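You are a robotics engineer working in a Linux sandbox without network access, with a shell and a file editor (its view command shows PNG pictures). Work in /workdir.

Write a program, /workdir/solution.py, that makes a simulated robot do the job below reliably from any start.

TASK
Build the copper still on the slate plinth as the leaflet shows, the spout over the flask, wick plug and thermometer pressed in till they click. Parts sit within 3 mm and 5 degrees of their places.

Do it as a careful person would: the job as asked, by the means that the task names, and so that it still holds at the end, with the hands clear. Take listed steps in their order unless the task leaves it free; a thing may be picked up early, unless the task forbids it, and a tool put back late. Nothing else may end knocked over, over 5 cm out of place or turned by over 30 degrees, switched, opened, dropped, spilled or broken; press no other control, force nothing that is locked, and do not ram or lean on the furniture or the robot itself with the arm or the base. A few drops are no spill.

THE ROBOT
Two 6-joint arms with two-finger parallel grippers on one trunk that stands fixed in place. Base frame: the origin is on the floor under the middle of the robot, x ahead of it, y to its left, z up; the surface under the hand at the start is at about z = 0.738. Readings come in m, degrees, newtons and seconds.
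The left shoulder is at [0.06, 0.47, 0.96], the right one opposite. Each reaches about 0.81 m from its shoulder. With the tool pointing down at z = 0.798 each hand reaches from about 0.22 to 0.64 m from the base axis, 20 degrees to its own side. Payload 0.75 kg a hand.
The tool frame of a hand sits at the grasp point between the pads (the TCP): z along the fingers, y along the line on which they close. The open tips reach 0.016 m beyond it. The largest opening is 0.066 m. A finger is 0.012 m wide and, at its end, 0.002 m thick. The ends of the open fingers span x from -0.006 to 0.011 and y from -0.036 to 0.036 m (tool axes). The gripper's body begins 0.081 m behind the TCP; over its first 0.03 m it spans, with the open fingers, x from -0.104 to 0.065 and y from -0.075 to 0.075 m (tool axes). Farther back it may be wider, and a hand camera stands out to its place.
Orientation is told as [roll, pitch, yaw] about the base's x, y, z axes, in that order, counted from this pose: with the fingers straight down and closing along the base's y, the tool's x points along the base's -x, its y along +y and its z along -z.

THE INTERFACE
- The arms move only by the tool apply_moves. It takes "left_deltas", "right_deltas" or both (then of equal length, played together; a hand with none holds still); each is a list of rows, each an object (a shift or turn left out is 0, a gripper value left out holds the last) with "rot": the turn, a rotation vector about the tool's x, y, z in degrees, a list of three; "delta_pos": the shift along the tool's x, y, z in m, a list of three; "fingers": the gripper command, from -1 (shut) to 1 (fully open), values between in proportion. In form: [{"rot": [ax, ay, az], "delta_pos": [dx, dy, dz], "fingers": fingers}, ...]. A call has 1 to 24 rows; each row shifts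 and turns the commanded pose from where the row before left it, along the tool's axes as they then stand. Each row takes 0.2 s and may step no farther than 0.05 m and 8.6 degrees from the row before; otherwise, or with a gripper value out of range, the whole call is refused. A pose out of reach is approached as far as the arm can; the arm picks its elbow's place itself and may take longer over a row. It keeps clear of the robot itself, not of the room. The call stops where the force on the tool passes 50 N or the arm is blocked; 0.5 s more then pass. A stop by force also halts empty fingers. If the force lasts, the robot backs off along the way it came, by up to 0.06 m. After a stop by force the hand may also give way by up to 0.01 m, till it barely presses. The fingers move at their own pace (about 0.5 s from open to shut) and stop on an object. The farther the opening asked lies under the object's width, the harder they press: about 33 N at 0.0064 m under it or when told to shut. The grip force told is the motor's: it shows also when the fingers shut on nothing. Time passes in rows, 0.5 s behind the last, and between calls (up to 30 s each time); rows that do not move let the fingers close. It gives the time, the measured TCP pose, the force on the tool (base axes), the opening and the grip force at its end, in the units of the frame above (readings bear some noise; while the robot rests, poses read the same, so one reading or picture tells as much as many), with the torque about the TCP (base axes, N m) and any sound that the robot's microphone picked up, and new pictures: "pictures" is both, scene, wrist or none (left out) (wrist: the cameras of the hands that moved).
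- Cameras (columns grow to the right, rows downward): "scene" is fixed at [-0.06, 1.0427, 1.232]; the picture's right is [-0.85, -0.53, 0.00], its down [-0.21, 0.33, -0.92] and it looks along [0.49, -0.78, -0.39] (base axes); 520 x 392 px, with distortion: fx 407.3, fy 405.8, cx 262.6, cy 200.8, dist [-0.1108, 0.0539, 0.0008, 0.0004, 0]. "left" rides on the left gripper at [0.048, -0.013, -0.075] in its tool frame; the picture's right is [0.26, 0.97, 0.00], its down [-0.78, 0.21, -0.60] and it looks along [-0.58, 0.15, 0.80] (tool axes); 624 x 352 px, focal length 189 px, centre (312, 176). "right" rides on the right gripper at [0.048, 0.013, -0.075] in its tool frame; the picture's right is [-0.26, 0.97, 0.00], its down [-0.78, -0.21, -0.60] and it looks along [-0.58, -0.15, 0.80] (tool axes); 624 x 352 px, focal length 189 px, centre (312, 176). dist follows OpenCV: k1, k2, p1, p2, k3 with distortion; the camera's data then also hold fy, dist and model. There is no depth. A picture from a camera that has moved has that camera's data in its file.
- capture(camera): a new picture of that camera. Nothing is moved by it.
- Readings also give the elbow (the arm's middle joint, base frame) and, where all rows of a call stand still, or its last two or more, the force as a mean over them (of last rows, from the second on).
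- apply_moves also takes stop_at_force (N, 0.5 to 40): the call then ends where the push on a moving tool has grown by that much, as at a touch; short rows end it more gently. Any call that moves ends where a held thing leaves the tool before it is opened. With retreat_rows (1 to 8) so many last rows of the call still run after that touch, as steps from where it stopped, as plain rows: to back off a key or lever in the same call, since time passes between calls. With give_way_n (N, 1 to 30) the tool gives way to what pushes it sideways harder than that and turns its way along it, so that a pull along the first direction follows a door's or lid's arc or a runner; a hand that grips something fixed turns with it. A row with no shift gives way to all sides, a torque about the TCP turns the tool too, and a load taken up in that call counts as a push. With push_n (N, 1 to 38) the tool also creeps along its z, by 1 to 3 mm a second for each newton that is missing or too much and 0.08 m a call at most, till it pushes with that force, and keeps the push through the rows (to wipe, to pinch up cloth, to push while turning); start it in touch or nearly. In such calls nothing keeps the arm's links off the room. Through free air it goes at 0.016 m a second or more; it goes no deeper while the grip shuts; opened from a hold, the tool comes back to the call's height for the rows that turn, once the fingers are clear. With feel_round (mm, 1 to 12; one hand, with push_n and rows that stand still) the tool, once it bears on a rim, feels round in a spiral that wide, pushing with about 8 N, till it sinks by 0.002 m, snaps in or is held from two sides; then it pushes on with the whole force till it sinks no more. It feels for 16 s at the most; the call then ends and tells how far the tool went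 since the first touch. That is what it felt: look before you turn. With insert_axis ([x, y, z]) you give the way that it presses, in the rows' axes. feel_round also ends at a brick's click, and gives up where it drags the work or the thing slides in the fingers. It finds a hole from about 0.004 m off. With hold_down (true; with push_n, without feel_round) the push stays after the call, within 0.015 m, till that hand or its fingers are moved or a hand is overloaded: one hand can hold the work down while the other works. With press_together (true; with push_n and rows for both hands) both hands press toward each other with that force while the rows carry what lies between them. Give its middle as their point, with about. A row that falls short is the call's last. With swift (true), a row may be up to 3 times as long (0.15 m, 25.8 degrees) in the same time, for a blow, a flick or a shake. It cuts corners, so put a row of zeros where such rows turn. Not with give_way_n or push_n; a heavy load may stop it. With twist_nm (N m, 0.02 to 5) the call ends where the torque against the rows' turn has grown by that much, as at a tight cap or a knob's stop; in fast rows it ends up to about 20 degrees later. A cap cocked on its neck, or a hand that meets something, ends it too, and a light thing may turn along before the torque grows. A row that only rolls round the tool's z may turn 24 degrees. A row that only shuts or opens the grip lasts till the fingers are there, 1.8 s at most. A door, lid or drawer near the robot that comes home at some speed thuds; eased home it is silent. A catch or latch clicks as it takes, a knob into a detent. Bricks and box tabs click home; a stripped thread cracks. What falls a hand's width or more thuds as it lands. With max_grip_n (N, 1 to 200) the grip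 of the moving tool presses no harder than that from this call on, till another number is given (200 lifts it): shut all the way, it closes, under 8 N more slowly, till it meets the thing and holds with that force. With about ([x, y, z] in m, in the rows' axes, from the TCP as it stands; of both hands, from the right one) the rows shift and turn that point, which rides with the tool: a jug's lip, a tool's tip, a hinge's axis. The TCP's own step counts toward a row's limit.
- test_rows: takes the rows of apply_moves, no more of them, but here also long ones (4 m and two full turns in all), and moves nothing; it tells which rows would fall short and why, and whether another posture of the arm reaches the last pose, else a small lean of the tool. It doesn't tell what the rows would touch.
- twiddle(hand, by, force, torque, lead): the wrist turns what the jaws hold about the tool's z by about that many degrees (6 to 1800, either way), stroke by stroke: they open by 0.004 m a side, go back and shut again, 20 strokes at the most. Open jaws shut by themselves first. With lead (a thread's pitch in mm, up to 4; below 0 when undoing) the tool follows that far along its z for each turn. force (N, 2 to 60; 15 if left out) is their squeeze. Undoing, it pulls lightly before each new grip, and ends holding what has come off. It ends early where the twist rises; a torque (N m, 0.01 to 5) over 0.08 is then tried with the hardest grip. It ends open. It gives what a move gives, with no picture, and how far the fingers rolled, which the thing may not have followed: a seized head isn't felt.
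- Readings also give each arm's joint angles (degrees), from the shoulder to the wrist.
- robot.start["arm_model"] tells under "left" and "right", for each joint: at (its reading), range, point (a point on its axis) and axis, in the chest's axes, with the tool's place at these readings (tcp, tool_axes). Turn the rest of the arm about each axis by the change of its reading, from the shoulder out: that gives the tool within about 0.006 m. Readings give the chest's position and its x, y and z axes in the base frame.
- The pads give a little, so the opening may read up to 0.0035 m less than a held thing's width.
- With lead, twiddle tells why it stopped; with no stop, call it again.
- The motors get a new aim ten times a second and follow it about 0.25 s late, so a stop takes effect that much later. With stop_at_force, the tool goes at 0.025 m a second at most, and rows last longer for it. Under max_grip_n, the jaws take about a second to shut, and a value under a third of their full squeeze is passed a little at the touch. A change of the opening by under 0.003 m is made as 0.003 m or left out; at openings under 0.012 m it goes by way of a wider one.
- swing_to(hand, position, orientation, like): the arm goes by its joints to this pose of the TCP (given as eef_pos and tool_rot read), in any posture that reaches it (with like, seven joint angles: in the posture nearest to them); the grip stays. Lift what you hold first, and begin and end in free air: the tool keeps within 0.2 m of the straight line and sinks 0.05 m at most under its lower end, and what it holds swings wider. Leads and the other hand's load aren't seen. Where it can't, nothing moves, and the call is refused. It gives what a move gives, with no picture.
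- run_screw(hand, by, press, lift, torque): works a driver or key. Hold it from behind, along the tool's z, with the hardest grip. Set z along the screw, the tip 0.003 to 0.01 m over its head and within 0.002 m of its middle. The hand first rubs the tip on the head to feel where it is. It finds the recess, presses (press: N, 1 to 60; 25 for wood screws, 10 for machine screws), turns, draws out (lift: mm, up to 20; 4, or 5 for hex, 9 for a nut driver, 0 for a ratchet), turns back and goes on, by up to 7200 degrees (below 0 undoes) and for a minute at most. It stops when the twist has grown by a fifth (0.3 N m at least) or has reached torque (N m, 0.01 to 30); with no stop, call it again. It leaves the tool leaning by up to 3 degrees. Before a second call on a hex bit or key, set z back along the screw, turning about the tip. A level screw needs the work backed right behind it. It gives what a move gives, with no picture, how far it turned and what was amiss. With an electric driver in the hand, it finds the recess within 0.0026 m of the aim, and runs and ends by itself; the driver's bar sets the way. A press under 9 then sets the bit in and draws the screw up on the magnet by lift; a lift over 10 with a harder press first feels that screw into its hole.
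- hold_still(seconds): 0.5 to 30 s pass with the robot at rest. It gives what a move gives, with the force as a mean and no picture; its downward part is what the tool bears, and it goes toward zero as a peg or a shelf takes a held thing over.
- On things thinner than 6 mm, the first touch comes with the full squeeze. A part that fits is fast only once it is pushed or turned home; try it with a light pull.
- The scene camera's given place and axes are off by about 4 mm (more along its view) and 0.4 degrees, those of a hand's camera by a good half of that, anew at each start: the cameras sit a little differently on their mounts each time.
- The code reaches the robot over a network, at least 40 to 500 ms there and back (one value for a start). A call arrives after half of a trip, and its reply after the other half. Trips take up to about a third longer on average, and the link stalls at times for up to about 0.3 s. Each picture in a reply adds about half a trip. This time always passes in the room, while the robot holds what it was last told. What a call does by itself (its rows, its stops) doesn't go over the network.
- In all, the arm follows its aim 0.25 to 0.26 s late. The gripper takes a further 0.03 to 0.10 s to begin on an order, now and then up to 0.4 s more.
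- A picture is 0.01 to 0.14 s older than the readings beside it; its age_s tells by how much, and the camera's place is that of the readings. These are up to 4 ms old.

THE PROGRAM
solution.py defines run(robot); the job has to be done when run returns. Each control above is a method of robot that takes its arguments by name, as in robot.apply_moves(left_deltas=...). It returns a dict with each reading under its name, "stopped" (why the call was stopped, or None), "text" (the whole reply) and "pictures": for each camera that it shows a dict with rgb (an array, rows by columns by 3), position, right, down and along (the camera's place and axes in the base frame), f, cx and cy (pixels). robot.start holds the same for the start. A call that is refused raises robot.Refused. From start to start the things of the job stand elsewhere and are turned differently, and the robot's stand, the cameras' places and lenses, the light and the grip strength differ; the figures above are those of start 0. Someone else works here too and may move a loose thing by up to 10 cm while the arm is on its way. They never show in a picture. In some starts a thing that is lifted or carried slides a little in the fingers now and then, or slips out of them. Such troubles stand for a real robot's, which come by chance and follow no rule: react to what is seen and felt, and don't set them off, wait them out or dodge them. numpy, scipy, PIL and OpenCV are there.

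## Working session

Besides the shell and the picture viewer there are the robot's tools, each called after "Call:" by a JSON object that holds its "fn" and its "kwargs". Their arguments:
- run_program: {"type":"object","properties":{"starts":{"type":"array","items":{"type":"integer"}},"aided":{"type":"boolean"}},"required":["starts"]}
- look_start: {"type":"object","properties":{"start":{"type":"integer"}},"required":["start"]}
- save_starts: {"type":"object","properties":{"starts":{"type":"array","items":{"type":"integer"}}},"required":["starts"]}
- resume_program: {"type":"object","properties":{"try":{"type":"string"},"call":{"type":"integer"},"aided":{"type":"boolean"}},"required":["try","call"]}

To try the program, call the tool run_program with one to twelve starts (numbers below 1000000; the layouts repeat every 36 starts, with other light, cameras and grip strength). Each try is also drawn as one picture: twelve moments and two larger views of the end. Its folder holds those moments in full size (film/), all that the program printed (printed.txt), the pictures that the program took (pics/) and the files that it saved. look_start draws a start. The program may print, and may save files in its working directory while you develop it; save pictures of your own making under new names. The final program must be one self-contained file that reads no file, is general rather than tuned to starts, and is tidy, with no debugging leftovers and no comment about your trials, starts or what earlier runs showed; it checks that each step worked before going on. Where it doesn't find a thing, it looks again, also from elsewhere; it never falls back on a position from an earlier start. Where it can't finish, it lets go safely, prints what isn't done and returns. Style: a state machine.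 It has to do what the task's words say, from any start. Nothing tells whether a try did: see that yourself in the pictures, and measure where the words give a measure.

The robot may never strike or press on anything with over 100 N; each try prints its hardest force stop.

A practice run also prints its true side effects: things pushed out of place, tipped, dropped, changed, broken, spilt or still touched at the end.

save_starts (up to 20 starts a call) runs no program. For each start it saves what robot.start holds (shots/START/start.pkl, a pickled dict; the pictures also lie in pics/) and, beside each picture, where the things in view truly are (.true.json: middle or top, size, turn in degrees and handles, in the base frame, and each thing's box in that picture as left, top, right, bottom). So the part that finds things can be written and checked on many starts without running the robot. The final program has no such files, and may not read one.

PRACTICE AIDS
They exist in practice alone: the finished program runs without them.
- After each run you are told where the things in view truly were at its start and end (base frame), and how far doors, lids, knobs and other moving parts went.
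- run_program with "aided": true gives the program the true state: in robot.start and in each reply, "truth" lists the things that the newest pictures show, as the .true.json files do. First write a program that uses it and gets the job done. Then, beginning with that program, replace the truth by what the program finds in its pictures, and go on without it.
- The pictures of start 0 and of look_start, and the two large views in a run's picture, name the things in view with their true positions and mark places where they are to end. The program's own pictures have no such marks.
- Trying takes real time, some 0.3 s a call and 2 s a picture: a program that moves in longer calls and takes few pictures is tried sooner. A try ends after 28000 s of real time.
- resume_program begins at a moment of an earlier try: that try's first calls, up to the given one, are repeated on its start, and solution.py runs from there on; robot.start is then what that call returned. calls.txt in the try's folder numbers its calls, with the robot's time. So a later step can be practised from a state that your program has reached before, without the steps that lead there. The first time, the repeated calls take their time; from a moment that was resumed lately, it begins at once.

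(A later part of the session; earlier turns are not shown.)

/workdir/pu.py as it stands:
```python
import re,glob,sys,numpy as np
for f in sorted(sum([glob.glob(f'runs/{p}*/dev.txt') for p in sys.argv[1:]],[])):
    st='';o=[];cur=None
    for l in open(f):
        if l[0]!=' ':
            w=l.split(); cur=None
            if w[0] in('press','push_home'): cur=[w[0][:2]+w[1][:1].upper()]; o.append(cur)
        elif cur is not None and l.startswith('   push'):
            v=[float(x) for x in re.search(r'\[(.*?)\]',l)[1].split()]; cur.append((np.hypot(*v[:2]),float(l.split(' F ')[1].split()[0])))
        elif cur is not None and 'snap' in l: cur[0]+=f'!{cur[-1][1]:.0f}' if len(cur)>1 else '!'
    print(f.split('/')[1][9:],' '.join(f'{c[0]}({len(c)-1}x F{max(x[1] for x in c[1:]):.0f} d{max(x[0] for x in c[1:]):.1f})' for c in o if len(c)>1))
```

Call:
{"fn": "run_program", "kwargs": {"starts": [87,90,92,94,95], "aided": true}}

```text
start 87: the program ran to its end; ended at 1890 s after 1097 calls; force stops 0; side effects: none; picture: runs/036_start87/film.png
truly, at the start (base frame, m): slate plinth middle [0.512, -0.013, 0.75], turned 180.0 degrees; brass burner middle [0.269, 0.012, 0.75], turned 81.0 degrees; black stove ring middle [0.654, 0.108, 0.765], turned -114.0 degrees; copper boiler middle [0.471, 0.146, 0.776], turned 99.0 degrees; brass sieve middle [0.319, 0.17, 0.754], turned -178.0 degrees; copper column middle [0.433, 0.397, 0.761], turned 123.0 degrees; onion dome middle [0.525, 0.259, 0.768], turned 90.0 degrees; wooden pillar middle [0.421, -0.15, 0.777], turned -16.0 degrees; copper cooler middle [0.423, -0.367, 0.778], turned -165.0 degrees; cooling coil middle [0.282, 0.088, 0.783], turned -174.0 degrees; receiving flask middle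 [0.398, -0.27, 0.767], turned 121.0 degrees; swan neck pipe middle [0.603, -0.32, 0.789], turned -87.0 degrees; wick plug middle [0.484, -0.177, 0.746], turned 11.0 degrees; round thermometer middle [0.581, -0.167, 0.75], turned -31.0 degrees; pipe holder middle [0.578, -0.321, 0.769], turned -87.0 degrees; knurled spindle middle [0.451, 0.535, 0.787], turned -93.0 degrees
truly, at the end (base frame, m): slate plinth middle [0.481, -0.023, 0.75], turned 163.0 degrees; brass burner middle [0.563, -0.046, 0.77], turned 3.0 degrees; black stove ring middle [0.563, -0.047, 0.785], turned -154.0 degrees; copper boiler middle [0.562, -0.048, 0.846], turned 61.0 degrees; copper column middle [0.562, -0.047, 0.901], turned -3.0 degrees; onion dome middle [0.562, -0.047, 0.948], turned 121.0 degrees; wooden pillar middle [0.447, -0.013, 0.797], turned -11.0 degrees; copper cooler middle [0.426, -0.006, 0.872], turned 164.0 degrees; cooling coil middle [0.448, -0.013, 0.888], turned 167.0 degrees; receiving flask middle [0.378, 0.009, 0.787], turned 147.0 degrees; swan neck pipe middle [0.505, -0.031, 0.967], turned 164.0 degrees; round thermometer middle [0.562, -0.047, 1.009], turned -21.0 degrees; knurled spindle middle [0.451, 0.535, 0.787], turned -93.0 degrees; black hand wheel middle [0.367, 0.547, 0.752], turned -93.0 degrees; black thumb nut middle [0.371, 0.625, 0.753], turned -93.0 degrees; brass spacer middle [0.455, 0.61, 0.767], turned -93.0 degrees
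truly, parts that move: light switch rocker turns from -7 (shut) to 7 (open) degrees: 7 at the start, 7 to 7 on the way, 7 at the end
The still is built.

start 90: the program ran to its end; ended at 1565 s after 991 calls; force stops 0; side effects: none; picture: runs/036_start90/film.png
truly, at the start (base frame, m): slate plinth middle [0.422, -0.092, 0.762], turned -90.0 degrees; brass burner middle [0.268, -0.19, 0.762], turned 80.0 degrees; black stove ring middle [0.444, 0.13, 0.777], turned -102.0 degrees; copper boiler middle [0.287, 0.166, 0.788], turned -172.0 degrees; brass sieve middle [0.245, 0.052, 0.766], turned -7.0 degrees; copper column middle [0.482, 0.218, 0.773], turned -177.0 degrees; onion dome middle [0.245, 0.344, 0.78], turned -85.0 degrees; wooden pillar middle [0.276, -0.289, 0.789], turned -145.0 degrees; copper cooler middle [0.262, -0.467, 0.79], turned 63.0 degrees; cooling coil middle [0.301, -0.026, 0.795], turned -105.0 degrees; receiving flask middle [0.393, -0.525, 0.779], turned -120.0 degrees; swan neck pipe middle [0.432, -0.377, 0.801], turned -90.0 degrees; wick plug middle [0.517, -0.262, 0.758], turned -90.0 degrees; round thermometer middle [0.549, -0.167, 0.762], turned 174.0 degrees; pipe holder middle [0.407, -0.377, 0.781], turned -90.0 degrees; knurled spindle middle [0.372, 0.438, 0.799], turned -90.0 degrees
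truly, at the end (base frame, m): slate plinth middle [0.42, -0.091, 0.762], turned -89.0 degrees; brass burner middle [0.419, -0.005, 0.782], turned 10.0 degrees; black stove ring middle [0.42, -0.006, 0.797], turned -113.0 degrees; copper boiler middle [0.419, -0.006, 0.858], turned -170.0 degrees; copper column middle [0.419, -0.006, 0.913], turned 55.0 degrees; onion dome middle [0.419, -0.006, 0.96], turned 3.0 degrees; wooden pillar middle [0.422, -0.125, 0.809], turned -141.0 degrees; copper cooler middle [0.432, -0.145, 0.884], turned -61.0 degrees; cooling coil middle [0.42, -0.125, 0.9], turned -125.0 degrees; receiving flask middle [0.421, -0.199, 0.799], turned -73.0 degrees; swan neck pipe middle [0.42, -0.065, 0.979], turned -89.0 degrees; round thermometer middle [0.42, -0.006, 1.021], turned -166.0 degrees; knurled spindle middle [0.372, 0.438, 0.799], turned -90.0 degrees; black hand wheel middle [0.287, 0.444, 0.764], turned -90.0 degrees; black thumb nut middle [0.287, 0.522, 0.765], turned -90.0 degrees; brass spacer middle [0.372, 0.513, 0.779], turned -90.0 degrees
The still is built.

start 92: the program ran to its end; ended at 2167 s after 1102 calls; force stops 0; side effects: none; picture: runs/036_start92/film.png
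truly, at the start (base frame, m): slate plinth middle [0.596, -0.089, 0.745], turned 3.0 degrees; brass burner middle [0.366, -0.14, 0.745], turned 132.0 degrees; black stove ring middle [0.452, 0.141, 0.76], turned 33.0 degrees; copper boiler middle [0.606, 0.265, 0.771], turned -168.0 degrees; brass sieve middle [0.397, -0.07, 0.749], turned -99.0 degrees; copper column middle [0.494, 0.339, 0.756], turned -138.0 degrees; onion dome middle [0.379, 0.261, 0.763], turned -141.0 degrees; wooden pillar middle [0.368, -0.343, 0.772], turned -95.0 degrees; copper cooler middle [0.352, -0.495, 0.773], turned -173.0 degrees; cooling coil middle [0.435, -0.278, 0.778], turned -90.0 degrees; receiving flask middle [0.514, -0.236, 0.763], turned 142.0 degrees; swan neck pipe middle [0.575, -0.4, 0.784], turned -107.0 degrees; wick plug middle [0.304, -0.266, 0.741], turned 117.0 degrees; round thermometer middle [0.525, -0.386, 0.753], turned -152.0 degrees; pipe holder middle [0.551, -0.393, 0.764], turned -107.0 degrees; knurled spindle middle [0.54, 0.423, 0.782], turned -96.0 degrees
truly, at the end (base frame, m): slate plinth middle [0.575, -0.121, 0.745], turned -18.0 degrees; brass burner middle [0.493, -0.094, 0.765], turned 126.0 degrees; black stove ring middle [0.494, -0.095, 0.78], turned 80.0 degrees; copper boiler middle [0.495, -0.095, 0.841], turned 124.0 degrees; copper column middle [0.495, -0.095, 0.896], turned -97.0 degrees; onion dome middle [0.496, -0.095, 0.943], turned 131.0 degrees; wooden pillar middle [0.608, -0.131, 0.792], turned -146.0 degrees; copper cooler middle [0.631, -0.137, 0.867], turned -15.0 degrees; cooling coil middle [0.61, -0.13, 0.884], turned -134.0 degrees; receiving flask middle [0.677, -0.154, 0.783], turned 88.0 degrees; swan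 neck pipe middle [0.552, -0.112, 0.962], turned -17.0 degrees; round thermometer middle [0.495, -0.094, 1.004], turned -39.0 degrees; black hand wheel middle [0.456, 0.44, 0.747], turned -96.0 degrees; black thumb nut middle [0.465, 0.517, 0.748], turned -96.0 degrees; knurled spindle middle [0.54, 0.423, 0.782], turned -96.0 degrees; black thumb nut middle [0.472, 0.582, 0.748], turned -96.0 degrees
The still is built.

start 94: the program ran to its end; ended at 660 s after 335 calls; force stops 0; side effects: none; picture: runs/036_start94/film.png
truly, at the start (base frame, m): slate plinth middle [0.407, -0.119, 0.762], turned -90.0 degrees; brass burner middle [0.524, 0.297, 0.762], turned -50.0 degrees; black stove ring middle [0.473, 0.171, 0.777], turned -133.0 degrees; copper boiler middle [0.596, -0.02, 0.788], turned 61.0 degrees; brass sieve middle [0.282, -0.053, 0.766], turned 169.0 degrees; copper column middle [0.28, 0.182, 0.773], turned -18.0 degrees; onion dome middle [0.3, 0.303, 0.78], turned -6.0 degrees; wooden pillar middle [0.298, 0.072, 0.789], turned -72.0 degrees; copper cooler middle [0.257, -0.19, 0.79], turned 136.0 degrees; cooling coil middle [0.286, -0.341, 0.795], turned 57.0 degrees; receiving flask middle [0.255, -0.43, 0.779], turned -125.0 degrees; swan neck pipe middle [0.47, -0.407, 0.801], turned -93.0 degrees; wick plug middle [0.576, -0.118, 0.758], turned -73.0 degrees; round thermometer middle [0.547, -0.43, 0.762], turned -94.0 degrees; pipe holder middle [0.445, -0.406, 0.781], turned -93.0 degrees; knurled spindle middle [0.396, 0.431, 0.799], turned -92.0 degrees
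truly, at the end (base frame, m): slate plinth middle [0.407, -0.118, 0.762], turned -90.0 degrees; brass burner middle [0.407, -0.034, 0.782], turned -85.0 degrees; black stove ring middle [0.473, 0.171, 0.777], turned -133.0 degrees; copper boiler middle [0.596, -0.02, 0.788], turned 61.0 degrees; brass sieve middle [0.282, -0.053, 0.766], turned 169.0 degrees; copper column middle [0.28, 0.182, 0.773], turned -18.0 degrees; onion dome middle [0.3, 0.303, 0.78], turned -6.0 degrees; wooden pillar middle [0.298, 0.072, 0.789], turned -72.0 degrees; copper cooler middle [0.257, -0.19, 0.79], turned 136.0 degrees; cooling coil middle [0.286, -0.341, 0.795], turned 57.0 degrees; receiving flask middle [0.255, -0.43, 0.779], turned -125.0 degrees; swan neck pipe middle [0.47, -0.407, 0.801], turned -93.0 degrees; wick plug middle [0.576, -0.118, 0.758], turned -73.0 degrees; round thermometer middle [0.547, -0.43, 0.762], turned -94.0 degrees; knurled spindle middle [0.396, 0.431, 0.799], turned -92.0 degrees; black hand wheel middle [0.311, 0.441, 0.764], turned -92.0 degrees
Not in place: flask, pillar, wick, stove, boiler, sieve, column, dome, cooler, coil, pipe, thermometer

start 95: the program ran to its end; ended at 1355 s after 880 calls; force stops 0; side effects: none; picture: runs/036_start95/film.png
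truly, at the start (base frame, m): slate plinth middle [0.393, 0.092, 0.758], turned -78.0 degrees; brass burner middle [0.258, 0.121, 0.759], turned -18.0 degrees; black stove ring middle [0.244, -0.018, 0.774], turned -9.0 degrees; copper boiler middle [0.402, 0.408, 0.785], turned -10.0 degrees; brass sieve middle [0.314, 0.317, 0.762], turned 9.0 degrees; copper column middle [0.225, 0.399, 0.77], turned -117.0 degrees; onion dome middle [0.225, 0.301, 0.777], turned 119.0 degrees; wooden pillar middle [0.648, -0.008, 0.786], turned 64.0 degrees; copper cooler middle [0.324, -0.379, 0.786], turned 9.0 degrees; cooling coil middle [0.37, -0.235, 0.792], turned 165.0 degrees; receiving flask middle [0.369, -0.124, 0.776], turned 136.0 degrees; swan neck pipe middle [0.593, -0.287, 0.798], turned -96.0 degrees; wick plug middle [0.251, -0.118, 0.754], turned -107.0 degrees; round thermometer middle [0.633, -0.369, 0.758], turned 115.0 degrees; leaflet middle [0.656, 0.306, 0.877], turned -88.0 degrees; knurled spindle middle [0.342, 0.519, 0.795], turned -86.0 degrees
truly, at the end (base frame, m): slate plinth middle [0.393, 0.092, 0.758], turned -78.0 degrees; brass burner middle [0.375, 0.175, 0.779], turned 0.0 degrees; black stove ring middle [0.375, 0.175, 0.794], turned 18.0 degrees; copper boiler middle [0.375, 0.175, 0.855], turned -44.0 degrees; copper column middle [0.376, 0.176, 0.91], turned -136.0 degrees; onion dome middle [0.376, 0.176, 0.957], turned 118.0 degrees; wooden pillar middle [0.401, 0.058, 0.806], turned 162.0 degrees; copper cooler middle [0.406, 0.036, 0.88], turned -78.0 degrees; cooling coil middle [0.402, 0.059, 0.897], turned -98.0 degrees; swan neck pipe middle [0.389, 0.119, 0.975], turned -77.0 degrees; wick plug middle [0.375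, 0.175, 0.798], turned -154.0 degrees; round thermometer middle [0.376, 0.176, 1.017], turned -129.0 degrees; knurled spindle middle [0.342, 0.519, 0.795], turned -86.0 degrees; black hand wheel middle [0.257, 0.52, 0.761], turned -86.0 degrees; brass spacer middle [0.336, 0.594, 0.775], turned -86.0 degrees; black thumb nut middle [0.251, 0.597, 0.762], turned -86.0 degrees
truly, parts that move: light switch rocker turns from -7 (shut) to 7 (open) degrees: 7 at the start, 7 to 7 on the way, 7 at the end
The still is built.
```

```bash
cd /workdir && ./ds.sh $(ls runs | grep ^036) | sed -E 's/ t0 s[01]\.[0-9] p[01]\.[0-9] e[01]\.[0-9]//g'; python pu.py 036
```

```text
== 036_start87
surv@8 stray pipe [-1.4 0.6 5.4] 2 no-wick insp@52 insp@60 insp@70 insp@81 | plin@91L>tc10 | plin@122L>tc10 | plin@148L>tc1 <TROUBLE 166 tow the left arm fell short (stopped in row 5 (left hand):> surv@169 no-wick insp@213 | plin@221L>tc8 | burn@248Rc2 | flas@300Rc1 | pill@351Rc1 | wick@395Rc5 t4 s1.0z2 p0.3 e1.0 push@444 snap458 stray wick [0.6 0.1 1. ] 5 t3 s1.4 p1.3 e0.8 push@468 push@489 t0 s0.0 p2.0 e0.8 | stov@512Lc6 | boil@564Lc4 | siev@615Lc4 | colu@664Lc4 | dome@713Lc4 | cool@762Rc4 | coil@809Rc1 | pipe@869R>hc7 stray pipe [5.9 7.6 2.4] 9 | pipe@922Rc4 | ther@975Rc3 t2 s0.4z5 p2.0 e1.4 push@1026 snap1046 stray thermometer [1.7 2.8 0.5] 9 t0 s0.4 p2.0 e1.0 push@1053 t0 s0.6 p1.1 e3.8 push@1074 t0 s0.4 p0.9 e3.3 <The still is built.>
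== 036_start90
surv@8 no-wick insp@52 | burn@58Rc2 | flas@102Rc1 <TROUBLE 107 approach the flask is not where it was> surv@108 stray flask [-2.5 -0.6 -0. ] 12 | flas@153Rc1 | pill@211Rc1 | wick@258R>tc6 | wick@291Lc2 t6 s2.0z4 p2.1 e1.2 push@349 snap370 | stov@377Lc2 | boil@439Lc2 | siev@485Rc1 | colu@534Lc2 | dome@591Lc2 | cool@644Rc4 <TROUBLE 660 carry the right arm fell short (stopped in row 7 (right ha> surv@664 no-cool insp@710 | cool@718R>tc7 | cool@746Rc3 | coil@798Rc1 t0 s1.7 p3.1 e1.7 | pipe@860Rc4 | ther@911Rc2 t1 s1.1z5 p1.1 e1.7 push@961 snap982 <The still is built.>
== 036_start92
surv@8 stray pipe [-1.3 -1.6 4. ] 3 no-wick insp@52 | plin@59R>tc3 | plin@85R>tc1 | plin@117R>tc3 <TROUBLE 133 tow the right arm fell short (stopped in row 3 (right hand> surv@136 | burn@183Rc1 | flas@243Rc3 | pill@286Rc2 | wick@345Rc5 push@399 snap416 | stov@424Lc5 | boil@476Lc4 | siev@530Rc1 | colu@583Lc4 <TROUBLE 590 approach the column is not where it was> surv@591 | colu@635Lc4 | dome@691Lc4 | cool@743Rc4 <TROUBLE 759 carry the right arm fell short (stopped in row 9 (right ha> surv@763 no-cool insp@809 | cool@817R>tc8 | cool@847Rc4 | coil@905Rc2 t0 s0.7 p2.5 e1.8 | pipe@972Rc3 t0 s1.4 p2.5 e1.2 | ther@1023Rc2 t2 s0.4z6 p1.8 e1.8 push@1072 snap1094 <The still is built.>
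== 036_start94
surv@8 no-flas no-wick insp@52 insp@60 | burn@68Lc1 surv@126 no-flas surv@172 insp@216 insp@218 surv@226 insp@271 surv@278 no-flas insp@325 <Not in place: flask, pillar, wick, stove, boiler, sieve, column, dome,>
== 036_start95
surv@8 no-pill no-wick insp@52 | burn@58Lc1 | flas@110Rc1 t0 s2.3 p2.3 e0.5 | pill@155R>tc7 | pill@184Lc1 | wick@237Lc6 stray wick [1.9 1.7 0.6] 8 t8 s1.4 p1.7 e0.4 push@293 snap305 stray wick [-1.7 -0. 1.3] 7 | stov@318Lc2 | boil@376Lc1 | siev@437Lc1 | colu@481Lc2 | dome@536Lc1 | cool@585Rc4 | coil@637Rc2 | pipe@697Rc7 | ther@752Rc6 t1 s0.7z4 p2.0 e2.3 push@806 snap826 stray thermometer [-2.1 0.5 -0.1] 5 t0 s0.4 p2.0 e2.2 push@836 t0 s0.4 p2.0 e2.5 push@858 t0 s1.0 p1.1 e2.2 <The still is built.>
87 prW(11x F32 d1.9) puW!10(7x F22 d2.3) puW(6x F27 d0.7) puW(6x F28 d1.4) prT(1x F12 d1.3) puT!26(11x F41 d2.2) puT(6x F24 d0.9) puT(6x F23 d1.0)
90 prW(9x F26 d2.4) puW!24(12x F35 d2.4) prT(1x F11 d2.2) puT!28(11x F43 d1.2)
92 prW(11x F29 d0.7) puW!9(6x F24 d0.9) prT(3x F11 d0.9) puT!25(11x F38 d1.7)
94 
95 prW(3x F15 d1.1) puW!(7x F24 d2.0) puT!7(7x F27 d1.6) puT(6x F28 d3.5) puT(6x F24 d1.7)
```

```bash
cd /workdir; grep "find flask\|^inspect\|^survey\|review " runs/036_start94/dev.txt | sed -E 's/ +/ /g; s/ t=.*//' | cut -c1-170 | uniq; sed -n '/^class Finder/,/^class Ground/p' src/i_find.py
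```

```text
survey call 8
 review 10 []
review call 52
 review 20 []
 find flask no 14,18@40,43t0 15,14@42,1t0 18,12@37,1t0 0s
 review 20 []
 find flask no 19,12@37,1t0 13,12@36,-2t0 14,10@37,-12t0 0s
inspect call 52
 find flask no 16,13@37,1t0 11,13@42,1t0 12,12@37,-14t0 0s
 review 23 []
 find flask no 15,22@40,44t0 12,16@40,1t0 14,15@42,1t0 0s
inspect call 60
 find flask no 13,16@40,1t0 17,13@37,1t0 13,14@37,-19t0 0s
survey flask call 126
review flask call 172
 review 20 []
 find flask no 14,14@42,1t0 15,13@37,-6t0 19,10@37,1t0 0s
survey flask call 172
review flask call 216
 review 20 []
 find flask no 14,16@37,-17t0 14,15@19,41t0 15,14@37,-0t0 9,31@28,66t180 19,17@38,0t100 17,15@38,-19t100 1s
inspect flask call 216
 find flask no 14,16@37,-18t0 15,14@37,-0t0 12,12@44,-19t0 19,17@38,0t100 18,16@37,-18t100 19,13@36,-22t100 1s
inspect flask call 218
 find flask no 17,17@37,-18t0 11,15@19,42t0 12,11@37,-5t0 9,22@40,-17t180 16,15@36,-17t100 18,15@37,-1t100 2s
survey flask call 226
review flask call 271
 review 20 []
 find flask no 18,13@37,-18t0 20,11@43,1t0 16,12@37,-5t0 31,25@44,0t100 25,23@38,0t100 19,15@42,2t100 1s
inspect flask call 271
 find flask no 16,16@37,-18t0 19,12@42,0t100 14,9@45,-23t0 22,12@43,0t100 19,16@36,0t100 16,16@45,-22t100 3s
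survey flask call 278
review flask call 325
 review 20 []
 find flask no 15,14@42,1t0 14,13@37,-18t0 21,11@37,1t0 22,16@36,-0t100 20,16@44,0t100 22,15@40,1t100 1s
inspect flask call 325
 find flask no 14,14@37,-18t0 14,11@36,-12t0 15,12@37,-1t100 19,15@37,-1t100 11,18@36,-15t180 23,12@42,1t100 3s
class Finder:
    """Looks for things all over the table, in a grid of the colours that several views give the room over it."""

    def __init__(self, world, views):
        self.world, self.views, self.origin = world, views, np.r_[CORNER, world.floor]
        total, self.empty = np.zeros(CELLS + (TABLE + 2,), np.float32), np.zeros(CELLS, bool)
        for view in views:
            uv = np.stack(np.meshgrid(*map(np.arange, view.size)), -1)
            weight = np.minimum(view.rays(uv.reshape(-1, 2))[:, 2], 0).reshape(uv.shape[:2]) ** 2 * (view.clear > 3)
            layers = (np.dstack([view.colours, np.ones_like(weight)]) * weight[..., None]).astype(np.float32)
            lens = np.array([[view.f, 0, view.centre[0]], [0, view.f, view.centre[1]], [0, 0, 1]]) @ inv(view.camera)[:3]
            for level in range(CELLS[2]):
                plane = np.c_[[0, CELL[1], 0, 0], [CELL[0], 0, 0, 0], np.r_[self.origin + level * CELL * UP, 1]]
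                shown = cv2.warpPerspective(layers, lens @ plane, CELLS[1::-1], flags=cv2.INTER_LINEAR | cv2.WARP_INVERSE_MAP)
                total[:, :, level] += shown
                self.empty[:, :, level] |= shown[..., TABLE] > np.maximum(0.7 * shown[..., -1], 0.12)
        total /= total[..., -1:] + 0.1
        total *= 1 - total[..., TABLE, None]
        self.colours = total
        self.bare = cv2.medianBlur(self.empty[..., 0].astype(np.uint8), 3) > 0
        labels, sizes = patches(self.bare)
        self.top = hull_of(np.vstack([np.argwhere(labels == 1 + sizes[1:, 2].argmax()), CELLS[:2]]))

    def colours_at(self, points, colours):
        cells = np.clip(np.round((points - self.origin) / CELL).astype(np.int32), 0, np.array(CELLS) - 1)
        return self.colours[cells[..., 0], cells[..., 1], cells[..., 2], colours]

    def covered(self, margin):
        """The cells of the table within the margin of a known thing."""
        hulls = [hull_of((apply(body.T, body.shape.points) - self.origin) / CELL) for body in self.world.bodies()]
        return distance_to(np.any(hulls + [self.bare & False], axis=0)) <= margin

    def spots(self, thing):
        """Places that have some of the thing's main colour, and how well what is round them suits it."""
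        colour, size, plinth = np.bincount(thing.shape.colour).argmax(), thing.shape.radius, self.world.things["plinth"]
        main, covered = self.colours[:, :, :5, colour].max(2), self.covered(0.008)
        wide = distance_to(distance_to(self.bare | covered) > size + 0.02) < size + 0.012
        likely = (cv2.GaussianBlur(main, (0, 0), 0.4 * size / CELL[0]) > 0.04) & ~wide & (distance_to(self.top) < 0.03)
        odds = np.ones(CELLS[:2])
        if size < 0.02:
            labels, sizes = patches(self.top & ~self.bare & ~covered)
            odds[distance_to((labels > 0) & (sizes[labels, :2].max(-1) > 3 * size + 0.04)) < 0.008] = 0.45
        if colour == GREY and size < 0.05:
            odds -= 0.8 * ramp(cv2.GaussianBlur(main * ~covered, (0, 0), 0.05 / CELL[0]), 0.12, 0.35)
        stride = 1 + (size > 0.03) + (size > 0.1)
        cells = stride * np.argwhere(likely[::stride, ::stride, None])
        spots, odds = onto_ground(self.world, self.origin + cells * CELL), odds[cells[:, 0], cells[:, 1]]
        if plinth.known:
            odds[plinth.shape.distance(apply(inv(plinth.T), spots), -1.0) < 0.005] *= 0.6
            to_any, to_last = (cdist(spots[:, :2], [body.middle[:2] for body in bodies]).min(1)
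                               for bodies in (self.world.bodies() + [thing.body] * thing.found, [thing.body]))
            odds *= (1 - 0.55 * ramp(to_any, 0.16, 0.26)) * (1 - 0.3 * thing.found * ramp(to_last, 0.13, 0.2))
        return spots, odds * ramp(spots[:, 0] - PLATFORM[1, 0], 0.005, 0.02)

    def guesses(self, thing, rest, count):
        """Poses like rest at which the thing's colours are on it but not round it, with that contrast."""
        shape, (spots, odds), spins = thing.shape, self.spots(thing), spins_of(thing.name, rest)
        inner, outer = (apply(rest, shape.points + off * shape.normals) for off in (-1.5 * MM, 7 * MM + 0.08 * shape.radius))
        weight = (outer[:, 2] > 0) & (((shape.points - shape.middle) * shape.normals).sum(1) > 0)
        weight = weight / (np.bincount(shape.colour, weight)[shape.colour] + 1) ** 0.7
        k = np.searchsorted(np.cumsum(weight), (np.arange(64) + RANDOM.random(64)) / 64 * weight.sum())
        score = np.stack([(self.colours_at(spots[:, None] + inner[k] @ R.T, shape.colour[k]) -
                           self.colours_at(spots[:, None] + outer[k] @ R.T, shape.colour[k])).mean(1)
                          for R in rot(2, spins)], 1) * odds[:, None]
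        while count and score.max(initial=0) > 0.04:
            i, j = np.unravel_index(np.argmax(score), score.shape)
            contrast, body = score[i, j], thing.body.at(pose(spots[i], rot(2, spins[j])) @ rest)
            score[np.linalg.norm(spots - spots[i], axis=1) < max(0.02, 0.5 * shape.radius)] = 0
            if not any(overlap(body, other) for other in self.world.bodies(thing)):
                count -= 1
                yield contrast, body

    def finds(self, thing, rests):
        """The places where the thing may rest in one of these ways, the likeliest first."""
        others, finds = self.world.bodies(thing), []
        for rest in rests:
            for contrast, guess in self.guesses(thing, rest, 5):
                views = nearest(self.views, guess)
                body = slide(guess, views, others)
                finds.append(Find(contrast, body, support(body, views, others)))
        finds.sort(key=lambda find: -find.merit)
        finds = [find for i, find in enumerate(finds)
                 if all(np.linalg.norm(find.body.middle - better.body.middle) > 0.02 for better in finds[:i])][:3]
        if thing.name in KEYED:
            for find in finds:
                find.body, find.support = orient(self.world, find.body, rests, nearest(self.views, find.body))
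        return sorted(finds, key=lambda find: -find.merit)


def overlap(body, other):
    if other.name not in ("plinth", "holder", "pipe") and np.linalg.norm(other.middle - body.middle) < 0.025:
        return True
    return np.mean(other.shape.distance(apply(inv(other.T) @ body.T, body.shape.points[::5]), 3 * MM) < MM) > 0.3


def anchor(world, views):
    """Finds the plinth in the views of an arm whose errors are not known yet, and ties the arm to it."""
    plinth, tries = world.things["plinth"], []
    guesses = [plinth.body] if plinth.known else [
        guess.at(guess.T @ pose(rotation=R)) for _, guess in Finder(world, views).guesses(plinth, np.eye(4), 2)
        for R in rot(2, [0, 180])]
    for view in views:
        with world.recall(view) as arm:
            for guess in guesses:
                if view.project(apply(guess.T, guess.shape.points[::20]))[1].mean() > 0.45:
                    match = fit(view, guess, world.doubt(plinth, arm.camera, guess.middle) + scatter(12, 0.2, 1, 4))
                    tries += [(match.merit * min(match.count / 300, 1) ** 0.5, view, guess, match)] if match else []
    merit, best, guess, match = max(tries, key=lambda each: each[0], default=(0, None, None, None))
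    if merit < 0.38:
        return False
    if not plinth.known:
        world.put(plinth, guess.T, scatter(40, 0.02, 0.1, 20))
    with world.recall(best) as arm:
        world.tie(plinth, arm.camera, match.body.T, guess.middle, match.covariance + scatter(3, 1))
    world.review(sorted(views, key=lambda view: np.linalg.norm(view.q - best.q)))
    return True


class Ground:
```

```bash
cd /workdir && ls && wc -l src/*
```

```text
ba.py
ba0.py
ba0_005_start4.pkl
ba0_007_start7.pkl
ba0_010_start30.pkl
ba1.py
ba1_cams.pkl
build.py
c1.py
cache
ck.py
col.pkl
d1.py
d10.py
d11.py
d12.py
d13.py
d2.py
d3.py
d4.py
d5.py
d6.py
d7.py
d8.py
d9.py
dev.py
ds.sh
e.py
ed.py
em.py
em2.py
exp
j2.py
j3.py
jl.py
jq.py
jt.py
lab.py
lay.py
lg.py
low.py
lst.py
mon.sh
mont.py
o1.txt
o2.txt
old
ov.py
pall.sh
par.json
par.sh
par2.sh
pics
plot_layouts.py
pu.py
runs
rv.py
s1.py
s2.py
s3.py
s4.py
sec.sh
sf.py
shots
show.py
shp.py
sk.py
solution.py
src
st.py
start0
sv.py
t1.py
t10.py
t11.py
t12.py
t13.py
t14.py
t15.py
t16.py
t17.py
t18.py
t19.py
t2.py
t3.py
t4.py
t5.py
t6.py
t7.py
t8.py
t9.py
top.py
tr.py
v
z.py
   105 src/a_geom.py
   197 src/b_solids.py
   112 src/c_parts.py
   161 src/d_view.py
    83 src/e_fit.py
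   333 src/f_arm.py
   282 src/g_world.py
   416 src/h_plan.py
   303 src/i_find.py
   597 src/j_job.py
  2589 total
```

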